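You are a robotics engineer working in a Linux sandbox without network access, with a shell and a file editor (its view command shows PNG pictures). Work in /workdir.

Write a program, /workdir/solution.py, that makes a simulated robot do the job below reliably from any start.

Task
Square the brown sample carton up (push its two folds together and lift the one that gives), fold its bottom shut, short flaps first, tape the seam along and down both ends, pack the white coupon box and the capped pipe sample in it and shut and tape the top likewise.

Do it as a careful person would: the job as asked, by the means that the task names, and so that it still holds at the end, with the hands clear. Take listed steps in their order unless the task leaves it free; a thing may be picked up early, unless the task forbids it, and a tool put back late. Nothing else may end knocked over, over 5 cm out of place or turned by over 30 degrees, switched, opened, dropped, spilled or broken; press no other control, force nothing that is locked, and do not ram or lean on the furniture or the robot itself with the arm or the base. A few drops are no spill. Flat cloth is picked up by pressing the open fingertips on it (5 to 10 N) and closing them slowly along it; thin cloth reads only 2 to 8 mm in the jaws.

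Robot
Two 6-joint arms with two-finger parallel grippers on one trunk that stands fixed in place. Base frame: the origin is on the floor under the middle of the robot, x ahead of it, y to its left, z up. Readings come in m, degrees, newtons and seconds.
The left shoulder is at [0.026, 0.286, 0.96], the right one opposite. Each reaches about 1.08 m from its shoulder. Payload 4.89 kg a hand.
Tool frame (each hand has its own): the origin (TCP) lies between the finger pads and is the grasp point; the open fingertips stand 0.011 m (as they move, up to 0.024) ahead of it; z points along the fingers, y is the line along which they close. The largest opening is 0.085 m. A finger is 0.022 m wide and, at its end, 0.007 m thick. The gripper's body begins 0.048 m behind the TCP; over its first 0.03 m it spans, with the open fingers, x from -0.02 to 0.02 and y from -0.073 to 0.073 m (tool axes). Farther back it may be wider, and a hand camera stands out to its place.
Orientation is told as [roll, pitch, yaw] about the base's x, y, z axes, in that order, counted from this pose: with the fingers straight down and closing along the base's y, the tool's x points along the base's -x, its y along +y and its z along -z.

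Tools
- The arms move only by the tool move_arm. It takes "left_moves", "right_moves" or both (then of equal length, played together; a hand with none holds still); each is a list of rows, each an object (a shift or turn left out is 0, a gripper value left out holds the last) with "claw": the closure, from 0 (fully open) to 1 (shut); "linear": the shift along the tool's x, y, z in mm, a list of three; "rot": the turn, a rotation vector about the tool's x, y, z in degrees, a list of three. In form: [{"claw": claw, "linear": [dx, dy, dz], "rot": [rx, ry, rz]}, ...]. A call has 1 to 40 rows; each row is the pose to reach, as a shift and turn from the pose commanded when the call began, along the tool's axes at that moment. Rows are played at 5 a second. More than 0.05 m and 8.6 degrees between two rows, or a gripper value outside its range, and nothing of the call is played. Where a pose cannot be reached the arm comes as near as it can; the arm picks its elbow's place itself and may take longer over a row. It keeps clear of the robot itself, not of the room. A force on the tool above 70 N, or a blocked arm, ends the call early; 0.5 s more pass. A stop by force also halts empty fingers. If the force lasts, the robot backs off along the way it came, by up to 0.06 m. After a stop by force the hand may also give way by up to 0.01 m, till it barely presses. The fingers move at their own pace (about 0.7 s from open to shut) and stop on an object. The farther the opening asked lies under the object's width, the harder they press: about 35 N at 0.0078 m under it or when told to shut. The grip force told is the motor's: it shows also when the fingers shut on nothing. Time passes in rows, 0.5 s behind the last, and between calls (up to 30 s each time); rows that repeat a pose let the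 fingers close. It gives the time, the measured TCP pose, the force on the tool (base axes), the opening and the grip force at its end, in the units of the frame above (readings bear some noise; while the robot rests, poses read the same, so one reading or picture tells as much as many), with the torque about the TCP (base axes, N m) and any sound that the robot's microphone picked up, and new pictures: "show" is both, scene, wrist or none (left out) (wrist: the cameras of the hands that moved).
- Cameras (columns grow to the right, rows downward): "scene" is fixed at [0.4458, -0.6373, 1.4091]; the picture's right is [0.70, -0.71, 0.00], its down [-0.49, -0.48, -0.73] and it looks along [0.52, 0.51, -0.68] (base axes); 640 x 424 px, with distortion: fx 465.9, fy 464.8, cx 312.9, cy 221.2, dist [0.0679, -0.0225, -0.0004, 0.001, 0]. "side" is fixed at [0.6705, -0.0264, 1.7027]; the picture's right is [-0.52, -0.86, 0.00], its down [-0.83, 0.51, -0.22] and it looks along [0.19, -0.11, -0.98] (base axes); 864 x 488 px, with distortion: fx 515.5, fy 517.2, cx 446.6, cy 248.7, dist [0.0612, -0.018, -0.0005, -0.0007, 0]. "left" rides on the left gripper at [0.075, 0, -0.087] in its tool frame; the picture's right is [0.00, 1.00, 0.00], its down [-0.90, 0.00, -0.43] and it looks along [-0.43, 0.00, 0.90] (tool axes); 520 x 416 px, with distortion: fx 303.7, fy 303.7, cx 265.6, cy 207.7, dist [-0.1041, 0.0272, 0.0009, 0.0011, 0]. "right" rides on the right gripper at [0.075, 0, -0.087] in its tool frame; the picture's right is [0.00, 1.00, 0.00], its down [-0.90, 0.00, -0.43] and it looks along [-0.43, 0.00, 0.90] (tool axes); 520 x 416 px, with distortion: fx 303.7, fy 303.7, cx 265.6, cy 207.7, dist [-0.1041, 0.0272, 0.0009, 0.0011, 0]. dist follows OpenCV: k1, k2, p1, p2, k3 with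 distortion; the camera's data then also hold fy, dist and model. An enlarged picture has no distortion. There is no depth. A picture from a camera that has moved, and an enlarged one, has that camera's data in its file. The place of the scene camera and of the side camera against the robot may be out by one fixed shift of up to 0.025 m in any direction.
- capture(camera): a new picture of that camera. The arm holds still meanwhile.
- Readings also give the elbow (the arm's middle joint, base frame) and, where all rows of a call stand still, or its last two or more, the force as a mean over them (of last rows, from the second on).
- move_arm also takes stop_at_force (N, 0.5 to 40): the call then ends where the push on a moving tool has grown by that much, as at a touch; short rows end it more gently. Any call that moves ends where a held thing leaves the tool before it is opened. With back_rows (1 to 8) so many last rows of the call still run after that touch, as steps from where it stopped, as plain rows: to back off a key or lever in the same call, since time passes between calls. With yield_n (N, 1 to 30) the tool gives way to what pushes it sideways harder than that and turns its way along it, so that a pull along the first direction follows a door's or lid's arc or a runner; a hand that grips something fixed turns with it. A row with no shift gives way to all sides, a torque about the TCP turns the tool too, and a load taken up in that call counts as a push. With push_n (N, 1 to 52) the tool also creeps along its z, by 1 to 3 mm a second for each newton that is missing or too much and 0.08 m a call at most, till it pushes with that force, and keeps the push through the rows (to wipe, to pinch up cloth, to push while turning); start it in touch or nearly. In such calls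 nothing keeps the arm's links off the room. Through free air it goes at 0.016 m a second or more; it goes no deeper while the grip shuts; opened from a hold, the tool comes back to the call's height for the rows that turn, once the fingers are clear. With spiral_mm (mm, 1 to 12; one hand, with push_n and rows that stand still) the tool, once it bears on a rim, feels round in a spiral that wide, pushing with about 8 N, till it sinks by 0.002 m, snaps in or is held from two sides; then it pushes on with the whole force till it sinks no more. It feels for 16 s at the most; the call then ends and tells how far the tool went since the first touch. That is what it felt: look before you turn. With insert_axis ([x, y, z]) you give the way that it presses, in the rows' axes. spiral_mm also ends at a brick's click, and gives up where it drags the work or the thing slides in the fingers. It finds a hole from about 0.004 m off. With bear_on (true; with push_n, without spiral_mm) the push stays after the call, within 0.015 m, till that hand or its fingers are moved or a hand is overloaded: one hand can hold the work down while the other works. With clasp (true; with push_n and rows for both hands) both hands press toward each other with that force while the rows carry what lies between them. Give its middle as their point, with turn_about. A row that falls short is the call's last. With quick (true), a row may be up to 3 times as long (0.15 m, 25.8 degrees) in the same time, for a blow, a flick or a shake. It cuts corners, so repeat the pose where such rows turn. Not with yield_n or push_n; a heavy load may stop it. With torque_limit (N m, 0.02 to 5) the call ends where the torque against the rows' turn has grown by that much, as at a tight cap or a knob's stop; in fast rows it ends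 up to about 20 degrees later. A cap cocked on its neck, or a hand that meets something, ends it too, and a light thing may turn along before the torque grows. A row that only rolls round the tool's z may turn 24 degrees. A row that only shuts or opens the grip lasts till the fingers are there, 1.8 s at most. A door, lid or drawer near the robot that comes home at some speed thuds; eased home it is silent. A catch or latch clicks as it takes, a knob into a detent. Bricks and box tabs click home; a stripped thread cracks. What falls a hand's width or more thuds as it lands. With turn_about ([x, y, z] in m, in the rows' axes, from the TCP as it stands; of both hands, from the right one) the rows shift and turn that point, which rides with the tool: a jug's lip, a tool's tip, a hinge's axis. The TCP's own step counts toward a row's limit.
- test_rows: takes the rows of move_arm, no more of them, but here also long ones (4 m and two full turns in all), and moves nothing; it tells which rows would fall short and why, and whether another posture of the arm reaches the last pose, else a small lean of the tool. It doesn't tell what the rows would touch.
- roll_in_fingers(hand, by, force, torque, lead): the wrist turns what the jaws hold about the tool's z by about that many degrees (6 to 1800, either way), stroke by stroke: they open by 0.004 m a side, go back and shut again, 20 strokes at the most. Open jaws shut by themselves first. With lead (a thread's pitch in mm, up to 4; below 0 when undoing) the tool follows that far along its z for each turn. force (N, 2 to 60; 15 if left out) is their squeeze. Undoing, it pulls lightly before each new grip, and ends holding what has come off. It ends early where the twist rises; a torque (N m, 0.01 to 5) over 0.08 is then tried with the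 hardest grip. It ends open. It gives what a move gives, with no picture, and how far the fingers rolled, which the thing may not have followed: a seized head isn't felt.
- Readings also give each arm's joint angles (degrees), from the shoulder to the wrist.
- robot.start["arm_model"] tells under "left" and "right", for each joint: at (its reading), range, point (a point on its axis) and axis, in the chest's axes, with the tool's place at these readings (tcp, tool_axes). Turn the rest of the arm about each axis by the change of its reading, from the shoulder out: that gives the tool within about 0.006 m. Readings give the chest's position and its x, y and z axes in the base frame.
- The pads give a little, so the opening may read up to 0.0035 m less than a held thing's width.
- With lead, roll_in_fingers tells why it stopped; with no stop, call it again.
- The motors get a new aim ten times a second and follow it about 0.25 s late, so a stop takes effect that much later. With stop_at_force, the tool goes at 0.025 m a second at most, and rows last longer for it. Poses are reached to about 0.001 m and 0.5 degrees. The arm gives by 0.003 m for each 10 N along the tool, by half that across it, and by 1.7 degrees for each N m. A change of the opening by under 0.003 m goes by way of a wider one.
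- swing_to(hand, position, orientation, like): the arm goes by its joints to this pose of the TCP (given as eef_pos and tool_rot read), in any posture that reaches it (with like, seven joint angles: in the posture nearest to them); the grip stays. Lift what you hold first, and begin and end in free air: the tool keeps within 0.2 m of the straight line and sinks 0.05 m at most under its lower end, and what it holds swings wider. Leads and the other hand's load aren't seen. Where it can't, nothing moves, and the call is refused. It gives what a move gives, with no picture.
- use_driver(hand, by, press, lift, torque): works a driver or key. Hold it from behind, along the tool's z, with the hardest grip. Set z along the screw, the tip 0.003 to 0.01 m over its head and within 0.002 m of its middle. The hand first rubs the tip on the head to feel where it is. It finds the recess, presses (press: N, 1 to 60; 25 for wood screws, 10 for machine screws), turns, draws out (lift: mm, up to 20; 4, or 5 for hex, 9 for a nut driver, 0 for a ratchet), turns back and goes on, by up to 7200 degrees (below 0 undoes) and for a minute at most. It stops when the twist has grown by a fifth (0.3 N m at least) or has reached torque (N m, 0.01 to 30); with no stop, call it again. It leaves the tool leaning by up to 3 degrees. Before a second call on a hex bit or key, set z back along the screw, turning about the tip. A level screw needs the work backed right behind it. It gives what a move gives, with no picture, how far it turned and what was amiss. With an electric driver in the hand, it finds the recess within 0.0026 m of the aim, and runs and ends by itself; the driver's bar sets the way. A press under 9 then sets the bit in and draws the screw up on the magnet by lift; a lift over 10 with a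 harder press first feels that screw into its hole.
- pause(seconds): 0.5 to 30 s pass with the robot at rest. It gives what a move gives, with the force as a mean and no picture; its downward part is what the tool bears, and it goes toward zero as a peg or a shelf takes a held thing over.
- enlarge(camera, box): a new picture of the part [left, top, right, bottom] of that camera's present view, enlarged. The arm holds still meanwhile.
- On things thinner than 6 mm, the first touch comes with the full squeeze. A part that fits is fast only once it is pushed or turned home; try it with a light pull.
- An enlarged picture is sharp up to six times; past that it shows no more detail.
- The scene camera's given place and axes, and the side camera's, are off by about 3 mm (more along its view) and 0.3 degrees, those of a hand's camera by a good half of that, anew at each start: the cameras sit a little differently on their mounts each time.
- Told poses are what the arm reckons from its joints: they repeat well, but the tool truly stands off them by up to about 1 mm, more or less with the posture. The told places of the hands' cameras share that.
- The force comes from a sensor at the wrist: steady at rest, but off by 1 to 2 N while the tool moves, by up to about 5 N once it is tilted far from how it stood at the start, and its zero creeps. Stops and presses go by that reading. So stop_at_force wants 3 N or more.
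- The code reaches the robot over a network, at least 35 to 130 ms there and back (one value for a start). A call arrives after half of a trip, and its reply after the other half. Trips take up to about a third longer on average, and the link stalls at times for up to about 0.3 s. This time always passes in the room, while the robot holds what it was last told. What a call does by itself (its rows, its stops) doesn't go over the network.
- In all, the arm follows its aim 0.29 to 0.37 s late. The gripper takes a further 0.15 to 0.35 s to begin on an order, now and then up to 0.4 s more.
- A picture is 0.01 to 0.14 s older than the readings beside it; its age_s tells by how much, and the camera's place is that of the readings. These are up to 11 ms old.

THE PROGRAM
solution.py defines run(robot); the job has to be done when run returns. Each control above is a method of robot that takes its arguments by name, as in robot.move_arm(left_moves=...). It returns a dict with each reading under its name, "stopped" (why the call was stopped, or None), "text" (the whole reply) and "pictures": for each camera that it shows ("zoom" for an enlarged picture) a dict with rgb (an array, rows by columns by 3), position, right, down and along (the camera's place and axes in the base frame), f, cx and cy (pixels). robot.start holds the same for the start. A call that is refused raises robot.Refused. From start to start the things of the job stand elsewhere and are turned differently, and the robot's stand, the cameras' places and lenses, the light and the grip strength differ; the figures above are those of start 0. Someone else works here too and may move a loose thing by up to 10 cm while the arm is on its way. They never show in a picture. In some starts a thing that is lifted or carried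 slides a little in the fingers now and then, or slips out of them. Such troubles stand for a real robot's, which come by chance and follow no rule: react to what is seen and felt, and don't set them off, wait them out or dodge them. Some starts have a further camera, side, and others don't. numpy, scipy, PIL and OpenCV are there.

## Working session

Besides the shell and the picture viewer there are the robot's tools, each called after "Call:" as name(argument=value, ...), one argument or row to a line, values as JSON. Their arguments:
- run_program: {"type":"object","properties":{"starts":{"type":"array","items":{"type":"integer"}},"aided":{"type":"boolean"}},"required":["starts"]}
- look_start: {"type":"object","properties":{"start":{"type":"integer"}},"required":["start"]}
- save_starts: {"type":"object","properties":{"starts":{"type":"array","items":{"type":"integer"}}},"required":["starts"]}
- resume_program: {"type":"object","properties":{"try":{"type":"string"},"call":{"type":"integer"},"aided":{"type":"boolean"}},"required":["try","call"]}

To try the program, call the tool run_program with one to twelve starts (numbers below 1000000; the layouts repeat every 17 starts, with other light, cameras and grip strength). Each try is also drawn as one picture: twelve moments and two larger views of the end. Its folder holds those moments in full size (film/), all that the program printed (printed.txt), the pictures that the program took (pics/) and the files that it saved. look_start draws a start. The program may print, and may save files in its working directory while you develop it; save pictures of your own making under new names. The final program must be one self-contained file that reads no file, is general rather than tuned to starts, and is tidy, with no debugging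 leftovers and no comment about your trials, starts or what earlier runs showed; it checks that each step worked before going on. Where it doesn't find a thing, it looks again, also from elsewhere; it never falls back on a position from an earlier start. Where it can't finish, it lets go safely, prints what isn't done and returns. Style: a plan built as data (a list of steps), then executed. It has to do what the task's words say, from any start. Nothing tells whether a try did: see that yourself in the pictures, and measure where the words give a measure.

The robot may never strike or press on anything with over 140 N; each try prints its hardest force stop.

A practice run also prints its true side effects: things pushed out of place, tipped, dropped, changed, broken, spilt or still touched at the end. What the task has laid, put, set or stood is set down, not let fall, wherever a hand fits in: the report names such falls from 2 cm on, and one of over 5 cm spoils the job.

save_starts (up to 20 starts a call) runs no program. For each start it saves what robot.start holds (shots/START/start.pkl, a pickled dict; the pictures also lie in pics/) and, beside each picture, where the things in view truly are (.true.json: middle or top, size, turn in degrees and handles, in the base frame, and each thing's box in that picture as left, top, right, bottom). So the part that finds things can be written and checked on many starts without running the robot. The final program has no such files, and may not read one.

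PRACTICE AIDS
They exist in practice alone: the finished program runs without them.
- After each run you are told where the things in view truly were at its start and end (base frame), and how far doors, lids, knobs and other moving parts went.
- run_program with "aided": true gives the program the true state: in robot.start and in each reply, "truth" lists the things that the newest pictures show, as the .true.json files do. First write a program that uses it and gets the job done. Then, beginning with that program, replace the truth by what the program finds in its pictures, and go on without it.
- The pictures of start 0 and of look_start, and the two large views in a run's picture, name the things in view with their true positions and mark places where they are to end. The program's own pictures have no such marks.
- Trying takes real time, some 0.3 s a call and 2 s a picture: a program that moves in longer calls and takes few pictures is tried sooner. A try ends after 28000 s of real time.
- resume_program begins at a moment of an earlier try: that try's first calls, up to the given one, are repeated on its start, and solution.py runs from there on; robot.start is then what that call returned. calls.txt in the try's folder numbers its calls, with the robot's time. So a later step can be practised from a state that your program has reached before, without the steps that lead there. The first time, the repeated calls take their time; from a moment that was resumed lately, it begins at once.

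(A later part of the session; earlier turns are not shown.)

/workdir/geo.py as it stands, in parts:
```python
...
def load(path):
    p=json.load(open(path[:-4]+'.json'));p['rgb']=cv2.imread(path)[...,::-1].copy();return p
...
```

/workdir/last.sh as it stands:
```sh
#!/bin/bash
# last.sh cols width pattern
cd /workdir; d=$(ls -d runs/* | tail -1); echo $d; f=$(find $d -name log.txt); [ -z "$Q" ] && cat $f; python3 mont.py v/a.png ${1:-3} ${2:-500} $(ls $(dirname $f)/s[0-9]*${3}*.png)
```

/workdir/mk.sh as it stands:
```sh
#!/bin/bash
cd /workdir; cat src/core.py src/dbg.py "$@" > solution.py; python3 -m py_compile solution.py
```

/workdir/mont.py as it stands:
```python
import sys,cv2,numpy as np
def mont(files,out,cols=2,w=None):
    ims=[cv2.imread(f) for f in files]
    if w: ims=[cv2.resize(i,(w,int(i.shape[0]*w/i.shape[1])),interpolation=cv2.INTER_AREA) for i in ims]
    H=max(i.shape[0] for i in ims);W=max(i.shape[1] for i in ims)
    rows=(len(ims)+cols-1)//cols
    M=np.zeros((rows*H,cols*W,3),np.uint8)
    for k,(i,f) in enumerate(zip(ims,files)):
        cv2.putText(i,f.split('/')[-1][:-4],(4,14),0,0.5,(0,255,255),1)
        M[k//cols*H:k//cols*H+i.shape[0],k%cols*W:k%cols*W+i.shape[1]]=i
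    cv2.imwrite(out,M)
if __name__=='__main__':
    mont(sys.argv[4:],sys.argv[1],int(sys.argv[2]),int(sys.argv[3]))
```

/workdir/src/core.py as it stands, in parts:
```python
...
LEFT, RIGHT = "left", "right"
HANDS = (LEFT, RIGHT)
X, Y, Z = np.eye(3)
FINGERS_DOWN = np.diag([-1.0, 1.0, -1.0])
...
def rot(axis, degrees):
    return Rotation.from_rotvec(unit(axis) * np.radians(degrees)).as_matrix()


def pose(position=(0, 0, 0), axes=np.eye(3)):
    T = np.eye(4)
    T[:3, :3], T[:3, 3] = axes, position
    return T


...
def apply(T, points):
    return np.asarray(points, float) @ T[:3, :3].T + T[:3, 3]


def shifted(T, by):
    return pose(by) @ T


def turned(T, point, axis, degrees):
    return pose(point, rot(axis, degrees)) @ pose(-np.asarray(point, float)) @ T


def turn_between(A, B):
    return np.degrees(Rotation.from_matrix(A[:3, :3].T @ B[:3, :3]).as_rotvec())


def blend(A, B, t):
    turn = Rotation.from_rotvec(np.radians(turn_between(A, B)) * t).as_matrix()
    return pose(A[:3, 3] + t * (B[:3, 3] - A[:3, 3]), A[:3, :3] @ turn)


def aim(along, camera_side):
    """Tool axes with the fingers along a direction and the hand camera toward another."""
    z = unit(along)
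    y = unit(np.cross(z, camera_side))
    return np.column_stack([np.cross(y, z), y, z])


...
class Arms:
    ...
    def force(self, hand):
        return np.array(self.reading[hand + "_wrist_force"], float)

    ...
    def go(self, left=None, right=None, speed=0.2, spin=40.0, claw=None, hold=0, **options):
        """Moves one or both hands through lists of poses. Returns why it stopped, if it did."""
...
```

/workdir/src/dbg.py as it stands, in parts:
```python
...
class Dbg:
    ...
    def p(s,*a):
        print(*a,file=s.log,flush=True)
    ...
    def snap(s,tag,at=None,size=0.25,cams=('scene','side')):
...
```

Call:
resume_program(
  try="006_start4",
  call=50,
  aided=true,
)

```text
start 4: the program ran to its end; ended at 170 s after 16 calls; force stops 0; side effects: capped sample is still touched; picture: runs/007_start4/film.png
truly, at the start (base frame, m): brown sample carton middle [0.857, -0.057, 0.742], turned -83.0 degrees; white coupon box middle [0.998, 0.248, 0.756], turned -28.0 degrees; brown sample carton inside top [0.813, -0.062, 0.818], turned -83.0 degrees; capped pipe sample middle [0.815, 0.23, 0.762], turned -21.0 degrees; brown sample carton front bottom flap middle [0.769, -0.067, 0.742], turned to 0.0 degrees (shut 90.0, open 0.0); brown sample carton left bottom flap middle [0.768, -0.032, 0.748], turned to 0.0 degrees (shut 90.0, open 0.0); brown sample carton back bottom flap middle [0.787, -0.216, 0.751], turned to 0.0 degrees (shut 90.0, open 0.0); brown sample carton right bottom flap middle [0.795, -0.25, 0.744], turned to -0.0 degrees (shut 90.0, open 0.0); brown sample carton left wall middle [0.853, -0.022, 0.748], turned to 2.0 degrees (shut 90.0, open 0.0); brown sample carton back wall middle [0.875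, -0.205, 0.751], turned to 178.0 degrees (shut 90.0, open 0.0)
truly, at the end (base frame, m): brown sample carton middle [0.77, 0.023, 0.742], turned -97.0 degrees; white coupon box middle [0.998, 0.248, 0.756], turned -28.0 degrees; brown sample carton inside top [0.725, 0.029, 0.818], turned -97.0 degrees; capped pipe sample middle [0.819, 0.221, 0.764], turned -20.0 degrees; brown sample carton left wall middle [0.775, 0.071, 0.785], turned to 32.4 degrees (shut 90.0, open 0.0); brown sample carton right wall middle [0.749, -0.15, 0.782], turned to 32.4 degrees (shut 90.0, open 0.0); brown sample carton back wall middle [0.754, -0.102, 0.826], turned to 147.6 degrees (shut 90.0, open 0.0); brown sample carton left top flap middle [0.86, 0.06, 0.785], turned to 0.0 degrees (shut 90.0, open 0.0); brown sample carton left bottom flap middle [0.691, 0.081, 0.785], turned to 0.0 degrees (shut 90.0, open 0.0); brown sample carton right top flap middle [0.833, -0.16, 0.782], turned to -0.0 degrees (shut 90.0, open 0.0); brown sample carton right bottom flap middle [0.664, -0.139, 0.782], turned to -0.0 degrees (shut 90.0, open 0.0); brown sample carton back top flap middle [0.843, -0.113, 0.826], turned to 0.0 degrees (shut 90.0, open 0.0); brown sample carton back bottom flap middle [0.666, -0.092, 0.826], turned to 0.0 degrees (shut 90.0, open 0.0); brown sample carton front top flap middle [0.858, 0.013, 0.742], turned to 0.0 degrees (shut 90.0, open 0.0); brown sample carton front bottom flap middle [0.682, 0.034, 0.742], turned to 0.0 degrees (shut 90.0, open 0.0); red tape gun middle [0.844, -0.395, 0.769], turned -12.0 degrees
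truly, parts that move: brown sample carton front bottom flap turns from 90 (shut) to 0 (open) degrees: 0 at the start, 0 to 0.1 on the way, 0 at the end; brown sample carton left bottom flap turns from 90 (shut) to 0 (open) degrees: 0 at the start, 0 to 0 on the way, 0 at the end; brown sample carton back bottom flap turns from 90 (shut) to 0 (open) degrees: 0 at the start, 0 to 0 on the way, 0 at the end; brown sample carton right bottom flap turns from 90 (shut) to 0 (open) degrees: -0 at the start, -0 to -0 on the way, -0 at the end; brown sample carton left wall turns from 90 (shut) to 0 (open) degrees: 2 at the start, 2 to 91.1 on the way, 32.4 at the end; brown sample carton back wall turns from 90 (shut) to 0 (open) degrees: 178 at the start, 88.9 to 178 on the way, 147.6 at the end; brown sample carton right wall turns from 90 (shut) to 0 (open) degrees: 91.1 at the start, 32.4 to 91.1 on the way, 32.4 at the end; brown sample carton left top flap turns from 90 (shut) to 0 (open) degrees: 0 at the start, 0 to 0 on the way, 0 at the end
```

```bash
cd /workdir && ./last.sh 2 600
```

```text
runs/007_start4
#2  L[786,176,864] F[-0.1,-1.2,-1.0] o51.2 W=34.8 C[769,3,742] y-97 t0
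#3  L[790,146,786] F[-9.5,10.0,46.5] o0.0 W=34.8 C[769,3,742] y-97 t0
#4  L[791,145,786] F[-2.7,4.5,43.4] o0.0 R[743,-206,851] F[-0.5,0.1,1.3] o50.8 W=32.4 C[770,23,742] y-97 t0
#5  L[791,144,786] F[-6.1,6.6,46.5] o0.0 R[748,-167,876] F[-0.4,0.5,0.4] o50.8 W=32.4 C[770,23,742] y-97 t0
#6  L[791,143,786] F[-3.5,3.7,45.8] o0.0 R[754,-124,886] F[-0.8,-0.6,0.2] o50.8 W=32.4 C[770,23,742] y-97 t0
#7  L[791,143,786] F[0.8,-0.3,44.1] o0.0 R[756,-101,886] F[-0.6,0.3,0.2] o50.8 W=32.4 C[770,23,742] y-97 t0
#8  L[791,142,786] F[1.0,-0.9,43.9] o0.0 R[745,-188,866] F[-0.4,0.9,0.2] o50.8 W=32.4 C[770,23,742] y-97 t0
#9  L[791,142,786] F[0.0,-0.4,44.6] o0.0 R[759,-79,882] F[-0.5,-0.6,0.0] o50.8 W=32.4 C[770,23,742] y-97 t0
#10  L[791,142,786] F[0.0,-0.3,44.7] o0.0 R[746,-188,866] F[-0.3,1.3,0.2] o50.8 W=32.4 C[770,23,742] y-97 t0
#11  L[791,142,787] F[0.8,-2.5,43.4] o0.0 R[761,-58,874] F[-0.4,-0.4,0.1] o50.8 W=32.4 C[770,23,742] y-97 t0
  snap x #13 W=32.4 C[770,23,742] y-97 t0
#14  L[791,142,786] F[-4.0,1.7,45.5] o0.0 R[746,-188,866] F[-0.6,0.7,0.6] o50.8 W=32.4 C[770,23,742] y-97 t0
#15 pause L[791,142,786] F[0.3,-1.2,44.5] o0.0 R[746,-188,866] F[-0.2,1.0,1.1] o50.8 W=32.4 C[770,23,742] y-97 t0
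  snap x #16 W=32.4 C[770,23,742] y-97 t0
```

View /workdir/v/a.png

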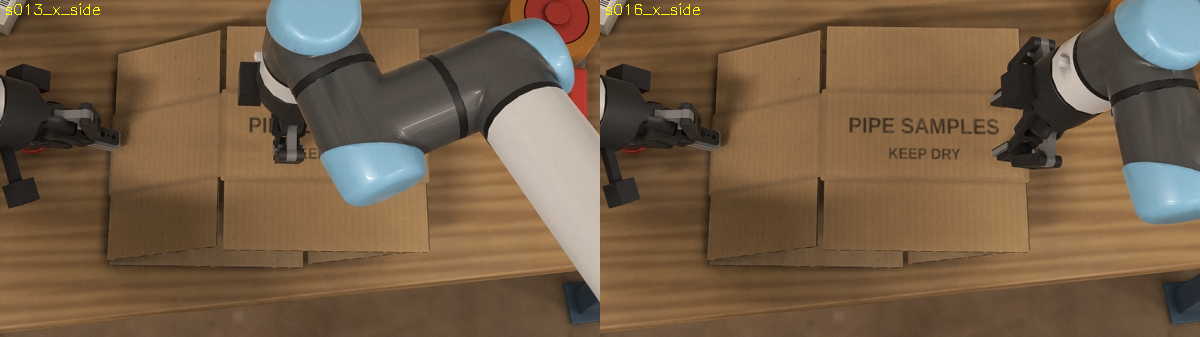

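```bash
cd /workdir && cat > exp/e4.py <<'E'
def run(robot):
    R=Dbg(robot); A=Arms(R)
    R.capture(camera='side')
    L=A.told[LEFT]
    u=rot(Z,-7)@Y; ax=rot(Z,-7)@X
    A.go(left=[shifted(L,[0,0.02,0.0]),shifted(L,[0,0.05,0.1]),pose([0.5,0.15,0.9],aim([1,-0.3,-0.1],[0,0,1]))],speed=0.1)
    T=A.told[RIGHT]
    def arc(a): return shifted(T,-u*0.147*(np.cos(np.radians(a)))+Z*0.147*(np.sin(np.radians(a))-1))
    def sweep(a0,a1): return A.go(right=[arc(a) for a in np.linspace(a0,a1,4)[1:]],speed=0.06,hold=5)
    a=90
    while a<150:
        sweep(a,a+10); a+=10
        if np.linalg.norm(A.force(RIGHT))>30: break
    R.snap('x',[0.74,-0.07,0.78],cams=['side','left'])
    while a>80:
        sweep(a,a-10); a-=10
    A.go(right=shifted(A.told[RIGHT],Z*0.03),speed=0.02)
    R.pause(seconds=20)
    R.snap('x',[0.74,-0.07,0.78],cams=['side','left'])
E
./mk.sh exp/e4.py
```

```text
(no output)
```

Call:
resume_program(
  try="005_start4",
  call=45,
  aided=true,
)

```text
start 4: the program ran to its end; ended at 137 s after 20 calls; force stops 0; side effects: none; picture: runs/008_start4/film.png
truly, at the start (base frame, m): brown sample carton middle [0.857, -0.057, 0.742], turned -83.0 degrees; white coupon box middle [0.998, 0.248, 0.756], turned -28.0 degrees; brown sample carton inside top [0.813, -0.062, 0.818], turned -83.0 degrees; capped pipe sample middle [0.815, 0.23, 0.762], turned -21.0 degrees; brown sample carton front bottom flap middle [0.769, -0.067, 0.742], turned to 0.0 degrees (shut 90.0, open 0.0); brown sample carton left bottom flap middle [0.768, -0.032, 0.748], turned to 0.0 degrees (shut 90.0, open 0.0); brown sample carton back bottom flap middle [0.787, -0.216, 0.751], turned to 0.0 degrees (shut 90.0, open 0.0); brown sample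 carton right bottom flap middle [0.795, -0.25, 0.744], turned to -0.0 degrees (shut 90.0, open 0.0); brown sample carton left wall middle [0.853, -0.022, 0.748], turned to 2.0 degrees (shut 90.0, open 0.0); brown sample carton back wall middle [0.875, -0.205, 0.751], turned to 178.0 degrees (shut 90.0, open 0.0)
truly, at the end (base frame, m): brown sample carton middle [0.77, -0.015, 0.742], turned -97.0 degrees; white coupon box middle [0.998, 0.248, 0.756], turned -28.0 degrees; brown sample carton inside top [0.726, -0.01, 0.818], turned -97.0 degrees; capped pipe sample middle [0.815, 0.23, 0.762], turned -21.0 degrees; brown sample carton right wall middle [0.755, -0.136, 0.818], turned to 82.0 degrees (shut 90.0, open 0.0); brown sample carton back wall middle [0.767, -0.036, 0.894], turned to 98.0 degrees (shut 90.0, open 0.0); brown sample carton right bottom flap middle [0.671, -0.126, 0.818], turned to -0.0 degrees (shut 90.0, open 0.0); brown sample carton right top flap middle [0.839, -0.147, 0.818], turned to -0.0 degrees (shut 90.0, open 0.0); brown sample carton back bottom flap middle [0.679, -0.025, 0.894], turned to 0.0 degrees (shut 90.0, open 0.0); brown sample carton back top flap middle [0.855, -0.047, 0.894], turned to 0.0 degrees (shut 90.0, open 0.0); brown sample carton left bottom flap middle [0.698, 0.096, 0.818], turned to 0.0 degrees (shut 90.0, open 0.0); brown sample carton front bottom flap middle [0.682, -0.004, 0.742], turned to 0.1 degrees (shut 90.0, open 0.0); brown sample carton front top flap middle [0.858, -0.026, 0.742], turned to 0.1 degrees (shut 90.0, open 0.0); brown sample carton left wall middle [0.782, 0.086, 0.818], turned to 82.0 degrees (shut 90.0, open 0.0); brown sample carton left top flap middle [0.867, 0.075,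 0.818], turned to 0.0 degrees (shut 90.0, open 0.0); red tape gun middle [0.844, -0.395, 0.769], turned -12.0 degrees
truly, parts that move: brown sample carton front bottom flap turns from 90 (shut) to 0 (open) degrees: 0 at the start, 0 to 0.1 on the way, 0.1 at the end; brown sample carton left bottom flap turns from 90 (shut) to 0 (open) degrees: 0 at the start, 0 to 0 on the way, 0 at the end; brown sample carton back bottom flap turns from 90 (shut) to 0 (open) degrees: 0 at the start, 0 to 0 on the way, 0 at the end; brown sample carton right bottom flap turns from 90 (shut) to 0 (open) degrees: -0 at the start, -0 to -0 on the way, -0 at the end; brown sample carton left wall turns from 90 (shut) to 0 (open) degrees: 2 at the start, 2 to 135.1 on the way, 82 at the end; brown sample carton back wall turns from 90 (shut) to 0 (open) degrees: 178 at the start, 45 to 178 on the way, 98 at the end; brown sample carton right wall turns from 90 (shut) to 0 (open) degrees: 91.1 at the start, 82 to 135.1 on the way, 82 at the end; brown sample carton left top flap turns from 90 (shut) to 0 (open) degrees: 0 at the start, 0 to 0 on the way, 0 at the end
```

```bash
cd /workdir && ./last.sh 2 600
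```

```text
runs/008_start4
#2  L[510,150,899] F[1.5,-1.7,-0.4] o51.2 R[755,-131,914] F[-0.2,-1.7,12.6] o51.6 | left hand out of reach, approached as far as the arm can: row 25 (row 25: joint 4, 6 at its end (1 is at the shoulder); short by 0.011 m and 6.0 degrees) W=88.2 C[770,-6,742] y-97 t0
#3  R[758,-104,912] F[-1.6,0.3,14.5] o51.6 W=98.5 C[770,-6,742] y-97 t0
#4  R[761,-78,907] F[0.5,3.1,14.5] o51.6 W=108.7 C[770,-6,742] y-97 t0
#5  R[764,-56,891] F[0.5,2.9,7.3] o51.2 W=123.3 C[769,-18,742] y-97 t0
#6  R[766,-36,874] F[-0.3,0.7,2.7] o50.8 W=134.4 C[768,-20,742] y-97 t0
#7  R[770,-22,871] F[-4.4,-13.1,32.0] o53.2 W=135.1 C[772,-8,742] y-97 t0
  snap x #10 W=135.1 C[772,-8,742] y-97 t0
#11  R[766,-37,872] F[-0.1,-0.6,0.7] o50.8 | stopped in row 6 (right hand): the held thing left the tool; the commanded pose is now the measured one W=134.6 C[769,-18,742] y-97 t0
#12  R[764,-57,894] F[-0.5,0.5,1.6] o50.8 W=121.5 C[770,-15,742] y-97 t0
#13  R[761,-81,905] F[-1.2,-0.2,1.7] o50.8 W=111.5 C[770,-15,742] y-97 t0
#14  R[758,-105,912] F[-0.8,0.2,2.4] o50.8 W=101.7 C[770,-15,742] y-97 t0
#15  R[755,-130,914] F[-0.1,-0.4,3.5] o50.8 W=92.0 C[770,-15,742] y-97 t0
#16  R[751,-156,912] F[0.7,-0.2,4.1] o50.8 W=82.1 C[770,-15,742] y-97 t0
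#17  R[751,-156,941] F[-0.3,-0.6,0.0] o50.8 W=82.0 C[770,-15,742] y-97 t0
#18 pause L[511,149,899] F[0.8,-1.7,-1.3] o51.2 R[751,-156,941] F[-0.4,-0.1,0.0] o50.8 W=82.0 C[770,-15,742] y-97 t0
  snap x #20 W=82.0 C[770,-15,742] y-97 t0
```

View /workdir/v/a.png

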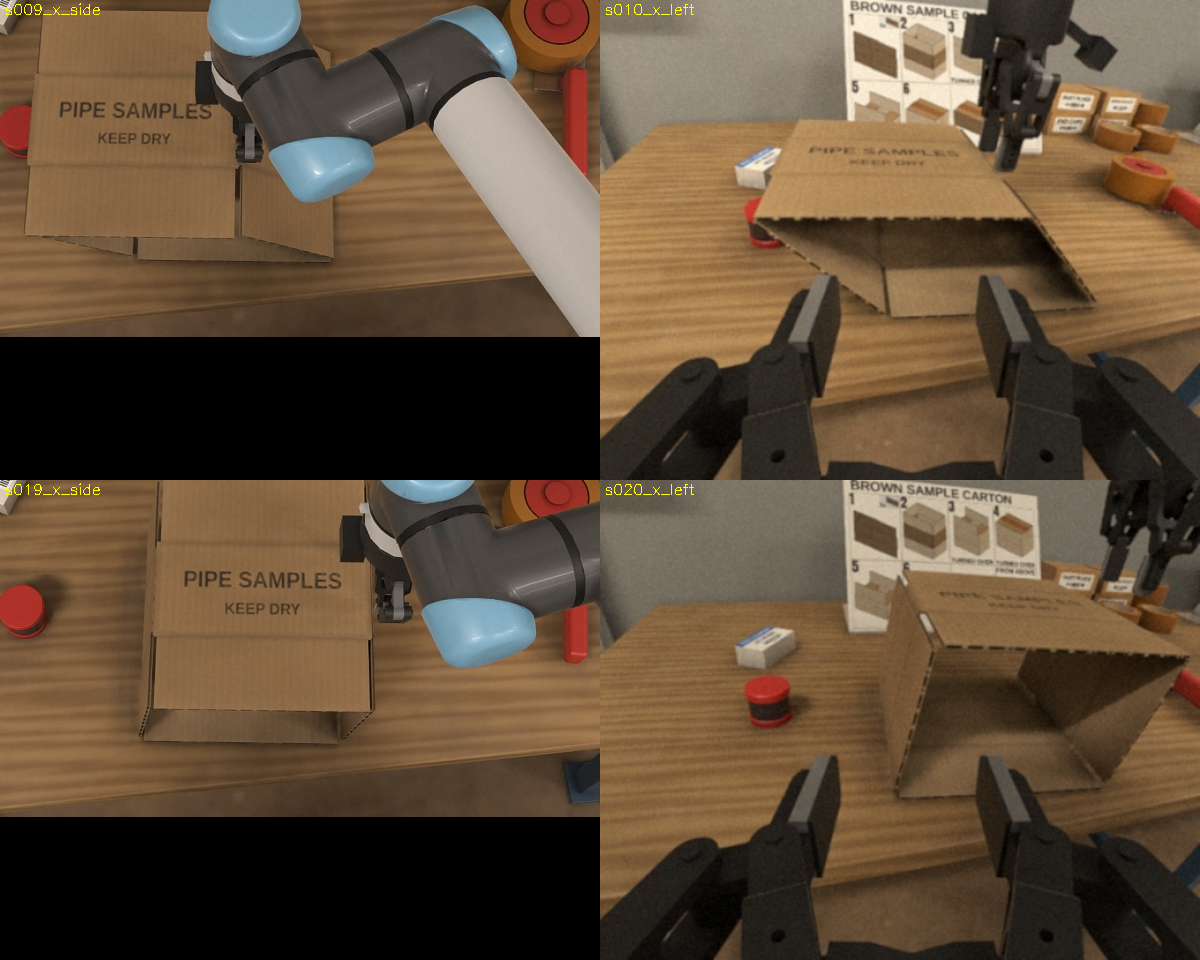

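```bash
cd /workdir
cat > kin.py <<'E'
import pickle,numpy as np
exec(open('/workdir/src/core.py').read())
np.set_printoptions(precision=3,suppress=True,linewidth=160)
S=pickle.load(open('/workdir/shots/0/start.pkl','rb'))
def fk(h,q,full=False):
    m=S['arm_model'][h];T=pose([0,0,0.96]);J=[];P=[]
    for i in (0,1,3,4,5,6):
        P.append(apply(T,m['point'][i]));J.append(T[:3,:3]@m['axis'][i])
        T=T@turned(np.eye(4),m['point'][i],m['axis'][i],q[len(P)-1]-m['at'][i])
    u,_,v=np.linalg.svd(np.array(m['tool_axes']).T)
    T=T@pose(m['tcp'],u@v)
    if full: return T,np.array([np.r_[np.cross(a,T[:3,3]-p),a] for a,p in zip(J,P)]).T,np.array(P)
    return T
def q0(h): return np.array(S['arm_model'][h]['at'])[[0,1,3,4,5,6]]
LIM=np.array(S['arm_model']['left']['range'])[[0,1,3,4,5,6]]
def ik(h,T,q):
    q=q.copy()
    for it in range(30):
        F,J,P=fk(h,q,True)
        e=np.r_[T[:3,3]-F[:3,3],F[:3,:3]@np.radians(turn_between(F,T))]
        if np.linalg.norm(e)<2e-4: break
        d=J.T@np.linalg.solve(J@J.T+1e-5*np.eye(6),e)
        d*=min(1,0.3/np.abs(d).max())
        q=np.clip(q+np.degrees(d),LIM[:,0],LIM[:,1])
    return q,np.linalg.norm(e),P
def track(h,Ts,q=None,v=True):
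    q=q0(h) if q is None else q;A=fk(h,q)
    for T in Ts:
        n=int(max(np.linalg.norm(T[:3,3]-A[:3,3])/0.04,np.linalg.norm(turn_between(A,T))/8))+1;w=0;mj=0
        for i in range(n):
            qq,e,P=ik(h,blend(A,T,(i+1)/n),q);w=max(w,e);mj=max(mj,abs(qq-q).max());q=qq
        A=T
        if v: print(h,T[:3,3],'q',q.round(0),'err %.3f/%.3f step %d'%(e,w,mj),'w1',P[3],'w2',P[4])
    return q
E
cat > /tmp/k1.py <<'E'
import sys;sys.path.insert(0,'/workdir')
from kin import *
def pitch(p): return rot(Y,-p)@FINGERS_DOWN
for yc in (0.0,-0.08):
  for h,s in((LEFT,1),(RIGHT,-1)):
    track(h,[pose([0.58,yc+s*.112,0.87],pitch(65)),pose([0.66,yc+s*.112,0.825],pitch(65)),pose([0.73,yc+s*.112,0.98],pitch(-25))])
print('gun')
g=pose([0.78,-0.4,0.77],FINGERS_DOWN)
W=[g,shifted(g,Z*0.3)]
for y,z,r in((-0.3,1.15,0),(-0.3,1.15,90),(-0.13,1.05,172),(-0.13,1.12,170),(0.13,1.12,160),(0.2,1.02,150),(0.2,0.95,150)):
    W.append(pose([0.72,y,z],pitch(90)@rot(Z,r)))
track(RIGHT,W)
E
python3 /tmp/k1.py
```

```text
left [0.58  0.112 0.87 ] q [ 28.  43. 126. 232. 115.  12.] err 0.000/0.000 step 16 w1 [0.378 0.246 0.884] w2 [0.319 0.134 0.884]
left [0.66  0.112 0.825] q [ 23.  52. 115. 230. 111.  10.] err 0.000/0.000 step 4 w1 [0.449 0.247 0.838] w2 [0.399 0.13  0.838]
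left [0.73  0.112 0.98 ] q [12. 53. 34. 62. 85. 11.] err 0.000/0.000 step 15 w1 [0.771 0.256 1.241] w2 [0.743 0.132 1.241]
right [ 0.58  -0.112  0.87 ] q [ 28.  43. 126. 232. 115.  12.] err 0.000/0.000 step 14 w1 [ 0.378 -0.246  0.884] w2 [ 0.319 -0.134  0.884]
right [ 0.66  -0.112  0.825] q [ 23.  52. 114. 230. 111.  10.] err 0.000/0.000 step 4 w1 [ 0.449 -0.247  0.838] w2 [ 0.399 -0.13   0.838]
right [ 0.73  -0.112  0.98 ] q [12. 53. 34. 62. 85. 11.] err 0.000/0.000 step 15 w1 [ 0.771 -0.256  1.241] w2 [ 0.743 -0.132  1.241]
left [0.58  0.032 0.87 ] q [ 36.  45. 117. 222. 123.  17.] err 0.000/0.000 step 14 w1 [0.396 0.164 0.886] w2 [0.32  0.062 0.886]
left [0.66  0.032 0.825] q [ 31.  54. 106. 221. 118.  14.] err 0.000/0.000 step 3 w1 [0.466 0.165 0.839] w2 [0.4   0.057 0.84 ]
left [0.73  0.032 0.98 ] q [18. 64. 12. 52. 83. 16.] err 0.000/0.000 step 25 w1 [0.784 0.181 1.24 ] w2 [0.745 0.06  1.24 ]
right [ 0.58  -0.192  0.87 ] q [ 16.  42. 134. 241. 105.   7.] err 0.000/0.000 step 16 w1 [ 0.354 -0.326  0.882] w2 [ 0.319 -0.204  0.882]
right [ 0.66  -0.192  0.825] q [ 13.  51. 122. 237. 102.   6.] err 0.000/0.000 step 4 w1 [ 0.428 -0.326  0.837] w2 [ 0.399 -0.202  0.837]
right [ 0.73  -0.192  0.98 ] q [ 7. 47. 44. 66. 87.  6.] err 0.000/0.000 step 15 w1 [ 0.757 -0.329  1.241] w2 [ 0.742 -0.203  1.241]
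gun
right [ 0.78 -0.4   0.77] q [ -9.  45.  83. 129.  90.  -9.] err 0.000/0.000 step 4 w1 [ 0.661 -0.51   1.012] w2 [ 0.681 -0.384  1.012]
right [ 0.78 -0.4   1.07] q [-9. 31. 62. 92. 90. -9.] err 0.000/0.000 step 5 w1 [ 0.661 -0.51   1.312] w2 [ 0.681 -0.384  1.312]
right [ 0.72 -0.3   1.15] q [ -2.  23. 118. 230.  88.   0.] err 0.000/0.000 step 12 w1 [ 0.474 -0.427  1.05 ] w2 [ 0.478 -0.3    1.05 ]
right [ 0.72 -0.3   1.15] q [ -2.  23. 118. 230.  88.  90.] err 0.000/0.000 step 7 w1 [ 0.474 -0.427  1.05 ] w2 [ 0.478 -0.3    1.05 ]
right [ 0.72 -0.13  1.05] q [ 19.  41. 106. 237. 109. 172.] err 0.000/0.000 step 7 w1 [ 0.52 -0.25  0.95] w2 [ 0.478 -0.13   0.95 ]
right [ 0.72 -0.13  1.12] q [ 19.  33. 106. 229. 109. 170.] err 0.000/0.000 step 4 w1 [ 0.52 -0.25  1.02] w2 [ 0.478 -0.13   1.02 ]
right [0.72 0.13 1.12] q [ 42.  53.  67. 210. 132. 160.] err 0.000/0.000 step 7 w1 [0.562 0.035 1.02 ] w2 [0.478 0.13  1.02 ]
right [0.72 0.2  1.02] q [ 46.  69.  51. 210. 136. 150.] err 0.000/0.000 step 4 w1 [0.569 0.111 0.92 ] w2 [0.478 0.2   0.92 ]
right [0.72 0.2  0.95] q [ 46.  75.  49. 214. 136. 150.] err 0.000/0.000 step 3 w1 [0.569 0.111 0.85 ] w2 [0.478 0.2   0.85 ]
```

```bash
cd /workdir && cat > exp/e5.py <<'E'
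def pitch(p): return rot(Y,-p)@FINGERS_DOWN
def at(p,Rm,off): return pose(np.array(p)-Rm@np.array(off),Rm)
def run(robot):
    R=Dbg(robot); A=Arms(R)
    R.capture(camera='side')
    A.go(right=shifted(A.told[RIGHT],Z*0.03),speed=0.02)
    A.go(right=pose([0.74,0.05,0.93],aim(-Z,[-0.3,-1,0])),claw={RIGHT:1})
    R.snap('h',cams=['left'])
    A.go(right=pose([0.74,0.05,0.93],aim(-Z,[-1,0.3,0])))
    R.snap('h',cams=['left'])
    A.go(right=pose([0.58,-0.2,0.95],pitch(30)),left=pose([0.6,0.2,1.0],aim([0.3,0,-1],[0,1,0])))
    A.go(left=pose([0.58,0.2,0.95],pitch(30)))
    R.capture(camera='side')
    l,r=R.truth['left bottom flap']['centre'],R.truth['right bottom flap']['centre']
    d=np.subtract(l,r); yaw=np.degrees(np.arctan2(-d[0],d[1]))
    K=pose(np.add(l,r)/2,rot(Z,yaw))@pose([0.085,0,0])
    G={h:pose([-0.1,s*0.1118,0.005],pitch(65)) for h,s in((LEFT,1),(RIGHT,-1))}
    A.go(**{h:[K@G[h]@pose([0,0,-0.07]),K@G[h]] for h in HANDS},claw={LEFT:0.5,RIGHT:0.5},speed=0.1)
    A.go(claw={LEFT:1,RIGHT:1},hold=2)
    R.snap('g',[0.7,0,0.82])
    up=pose([0.72,0,0.74+0.165]); st=pose([0.72,0,0.74+0.165],rot(Y,90)); dn=pose([0.72,0,0.74+0.135],rot(Y,90))
    A.go(**{h:[shifted(K,Z*0.03)@G[h],up@G[h],st@G[h],dn@G[h]] for h in HANDS},speed=0.1,spin=25)
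    A.go(**{h:shifted(A.told[h],-Z*0.012) for h in HANDS},speed=0.01,stop_at_force=4)
    A.go(claw={LEFT:0.5,RIGHT:0.5},hold=2)
    A.go(**{h:A.told[h]@pose([0,0,-0.08]) for h in HANDS})
    R.snap('st',[0.72,0,0.9])
    l,r=R.truth['left bottom flap']['pivot'],R.truth['right bottom flap']['pivot']
    d=np.subtract(l,r); yaw=np.degrees(np.arctan2(-d[0],d[1]))
    B=pose(np.add(l,r)/2,rot(Z,yaw)); R.p(B,l,r)
    def short(s,a):
        lean=np.interp(a,[0,130],[25,8])
        Rm=rot(X,-s*lean)@aim(-Z,s*Y)
        return B@at(np.array([0,s*0.1118,0])+rot(X,s*a)@np.array([0,s*0.002,0.056]),Rm,[-0.011,0,0.024])
    S={LEFT:1,RIGHT:-1}
    def sweep(f,a0,a1): A.go(**{h:[f(S[h],a) for a in np.linspace(a0,a1,9)[1:]] for h in HANDS},speed=0.08,hold=3)
    A.go(**{h:[shifted(short(S[h],-20),Z*0.08),short(S[h],-20)] for h in HANDS},claw={LEFT:1,RIGHT:1})
    sweep(short,-20,45);sweep(short,45,90);sweep(short,90,10);sweep(short,10,110);sweep(short,110,120);sweep(short,120,130)
    R.snap('sf',[0.72,0,0.9])
    sweep(short,130,140)
    sweep(short,140,30)
    A.go(**{h:shifted(A.told[h],Z*0.06) for h in HANDS})
    R.snap('sf',[0.72,0,0.9])
E
./mk.sh exp/e5.py
```

```text
(no output)
```

Call:
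resume_program(
  try="008_start4",
  call=60,
  aided=true,
)

```text
start 4: the program ran to its end; ended at 174 s after 35 calls; force stops 0; side effects: none; picture: runs/009_start4/film.png
truly, at the start (base frame, m): brown sample carton middle [0.857, -0.057, 0.742], turned -83.0 degrees; white coupon box middle [0.998, 0.248, 0.756], turned -28.0 degrees; brown sample carton inside top [0.813, -0.062, 0.818], turned -83.0 degrees; capped pipe sample middle [0.815, 0.23, 0.762], turned -21.0 degrees; brown sample carton front bottom flap middle [0.769, -0.067, 0.742], turned to 0.0 degrees (shut 90.0, open 0.0); brown sample carton left bottom flap middle [0.768, -0.032, 0.748], turned to 0.0 degrees (shut 90.0, open 0.0); brown sample carton back bottom flap middle [0.787, -0.216, 0.751], turned to 0.0 degrees (shut 90.0, open 0.0); brown sample carton right bottom flap middle [0.795, -0.25, 0.744], turned to -0.0 degrees (shut 90.0, open 0.0); brown sample carton left wall middle [0.853, -0.022, 0.748], turned to 2.0 degrees (shut 90.0, open 0.0); brown sample carton back wall middle [0.875, -0.205, 0.751], turned to 178.0 degrees (shut 90.0, open 0.0)
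truly, at the end (base frame, m): brown sample carton middle [0.644, -0.002, 0.866], turned -90.0 degrees; white coupon box middle [0.998, 0.248, 0.756], turned -28.0 degrees; brown sample carton inside top [0.721, -0.002, 0.911], turned -90.0 degrees; capped pipe sample middle [0.815, 0.23, 0.762], turned -21.0 degrees; brown sample carton left bottom flap middle [0.72, 0.071, 0.908], turned to 98.6 degrees (shut 90.0, open 0.0); brown sample carton right bottom flap middle [0.721, -0.076, 0.91], turned to 95.5 degrees (shut 90.0, open 0.0); brown sample carton front bottom flap middle [0.644, -0.002, 0.955], turned to 0.1 degrees (shut 90.0, open 0.0); brown sample carton back bottom flap middle [0.797, -0.003, 0.955], turned to 0.0 degrees (shut 90.0, open 0.0); brown sample carton left wall middle [0.721, 0.109, 0.866], turned to 89.3 degrees (shut 90.0, open 0.0); brown sample carton right wall middle [0.721, -0.114, 0.866], turned to 89.3 degrees (shut 90.0, open 0.0); brown sample carton back wall middle [0.797, -0.003, 0.866], turned to 90.7 degrees (shut 90.0, open 0.0); brown sample carton left top flap middle [0.721, 0.109, 0.782], turned to 0.0 degrees (shut 90.0, open 0.0); brown sample carton right top flap middle [0.721, -0.114, 0.782], turned to -0.0 degrees (shut 90.0, open 0.0); brown sample carton front top flap middle [0.644, -0.002, 0.778], turned to 0.8 degrees (shut 90.0, open 0.0); brown sample carton back top flap middle [0.797, -0.003, 0.778], turned to 0.7 degrees (shut 90.0, open 0.0); red tape gun middle [0.844, -0.395, 0.769], turned -12.0 degrees
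truly, parts that move: brown sample carton front bottom flap turns from 90 (shut) to 0 (open) degrees: 0 at the start, 0 to 0.1 on the way, 0.1 at the end; brown sample carton left bottom flap turns from 90 (shut) to 0 (open) degrees: 0 at the start, -0.2 to 167.8 on the way, 98.6 at the end; brown sample carton back bottom flap turns from 90 (shut) to 0 (open) degrees: 0 at the start, 0 to 0 on the way, 0 at the end; brown sample carton right bottom flap turns from 90 (shut) to 0 (open) degrees: -0 at the start, -0.2 to 163.5 on the way, 95.5 at the end; brown sample carton left wall turns from 90 (shut) to 0 (open) degrees: 2 at the start, 2 to 135.1 on the way, 89.3 at the end; brown sample carton back wall turns from 90 (shut) to 0 (open) degrees: 178 at the start, 45 to 178 on the way, 90.7 at the end; brown sample carton right wall turns from 90 (shut) to 0 (open) degrees: 91.1 at the start, 88.2 to 135.1 on the way, 89.3 at the end; brown sample carton left top flap turns from 90 (shut) to 0 (open) degrees: 0 at the start, 0 to 0 on the way, 0 at the end
```

```bash
cd /workdir && ./last.sh 4 450
```

```text
runs/009_start4
#2  R[754,-131,943] F[-0.2,0.2,-0.1] o50.8 W=90.3 C[770,-15,742] y-97 t0
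#3  R[740,50,930] F[-0.1,-1.1,0.6] o0.0 W=90.3 C[770,-15,742] y-97 t0
  snap h #4 W=90.3 C[770,-15,742] y-97 t0
#5  R[740,50,930] F[-0.1,-0.1,0.4] o0.0 W=90.3 C[770,-15,742] y-97 t0
  snap h #6 W=90.3 C[770,-15,742] y-97 t0
#7  L[599,200,1000] F[0.4,0.0,-0.7] o51.2 R[581,-200,948] F[1.6,-0.4,-0.2] o0.0 W=90.3 C[770,-15,742] y-97 t0
#8  L[580,200,950] F[0.7,0.0,-0.3] o51.2 W=90.3 C[770,-15,742] y-97 t0
#10  L[684,109,824] F[-0.2,-1.1,-0.4] o42.4 R[658,-113,823] F[2.9,-0.7,-1.6] o42.8 W=90.3 C[770,-15,742] y-97 t0
#11  L[684,109,824] F[1.1,-0.6,-0.3] o3.6 R[658,-113,823] F[3.1,-2.1,-1.8] o3.6 W=89.8 C[770,-14,742] y-97 t0
  snap g #15 W=89.8 C[770,-14,742] y-97 t0
#16  L[725,111,975] F[0.1,-0.6,-0.2] o3.6 R[725,-112,974] F[-0.8,-1.5,-0.1] o3.6 W=89.4 ft=1 C[644,0,874] y-89 t90
#17  L[724,111,968] F[-0.6,-1.3,-0.5] o3.6 R[725,-113,966] F[-0.7,-0.4,0.7] o3.6 | stopped in row 6 (left hand): touch W=89.5 ft=1 C[643,-1,866] y-89 t90
#18  L[724,111,968] F[-0.3,-1.7,-0.6] o42.8 R[725,-112,966] F[-0.6,0.2,-0.1] o42.8 W=89.4 ft=1 C[643,-1,866] y-89 t90
#19  L[752,112,1026] F[0.3,-2.4,-0.6] o42.8 R[753,-114,1028] F[-0.4,0.3,0.0] o42.8 | left hand out of reach, approached as far as the arm can: row 2 (row 2: joint 3 at its end (1 is at the shoulder); short by 0.016 m and 0.0 degrees) right hand out of reach, approached as far as the arm can: row 2 (row 2: joint 3 at its end (1 is at the shoulder); short by 0.012 m and 0.0 degrees) W=89.4 ft=1 C[643,-1,866] y-89 t90
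  snap st #21 W=89.4 ft=1 C[643,-1,866] y-89 t90
[[ 1.     -0.0089  0.      0.72  ]
 [ 0.0089  1.      0.     -0.001 ]
 [ 0.      0.      1.      0.913 ]
 [ 0.      0.      0.      1.    ]] [0.719, 0.111, 0.913] [0.721, -0.113, 0.913]
#22  L[712,152,969] F[0.3,-1.3,0.0] o0.0 R[715,-153,972] F[-0.9,1.2,0.3] o0.0 W=89.4 ft=1 C[643,-1,866] y-89 t90
#23  L[713,93,960] F[0.7,5.2,1.7] o0.0 R[715,-94,964] F[-0.2,-4.0,2.6] o0.0 W=89.4 lb=54 rb=52 C[644,-2,866] y-90 t90
#24  L[712,71,924] F[0.6,-0.8,5.4] o0.0 R[716,-72,928] F[-1.3,-0.2,4.7] o0.0 W=89.4 lb=117 rb=108 C[644,-2,866] y-90 t90
#25  L[712,123,971] F[-0.2,-1.7,0.7] o0.0 R[715,-124,976] F[-0.4,1.0,0.1] o0.0 W=89.4 lb=61 rb=57 C[644,-2,866] y-90 t90
#26  L[713,73,904] F[0.6,-2.5,2.7] o0.0 R[715,-73,909] F[-1.0,2.0,2.8] o0.0 W=89.4 lb=140 rb=134 C[644,-2,866] y-90 t90
#27  L[713,76,895] F[0.5,-2.6,2.4] o0.0 R[715,-76,900] F[0.4,1.8,3.4] o0.0 W=89.4 lb=150 rb=144 C[644,-2,866] y-90 t90
#28  L[713,81,887] F[0.8,-2.8,1.2] o0.0 R[715,-82,891] F[-0.2,2.1,2.3] o0.0 W=89.4 lb=159 rb=154 C[644,-2,866] y-90 t90
  snap sf #30 W=89.4 lb=159 rb=154 C[644,-2,866] y-90 t90
#31  L[712,88,880] F[0.8,-2.4,1.7] o0.0 R[716,-88,884] F[-0.7,1.8,2.4] o0.0 W=89.4 lb=168 rb=164 C[644,-2,866] y-90 t90
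#32  L[713,104,967] F[0.5,-1.0,0.0] o0.0 R[715,-105,971] F[-0.4,0.5,0.3] o0.0 W=89.3 lb=99 rb=96 C[644,-2,866] y-90 t90
#33  L[712,104,1026] F[0.9,-0.8,-0.5] o0.0 R[715,-105,1030] F[-0.4,0.9,-0.5] o0.0 W=89.3 lb=99 rb=96 C[644,-2,866] y-90 t90
  snap sf #35 W=89.3 lb=99 rb=96 C[644,-2,866] y-90 t90
```

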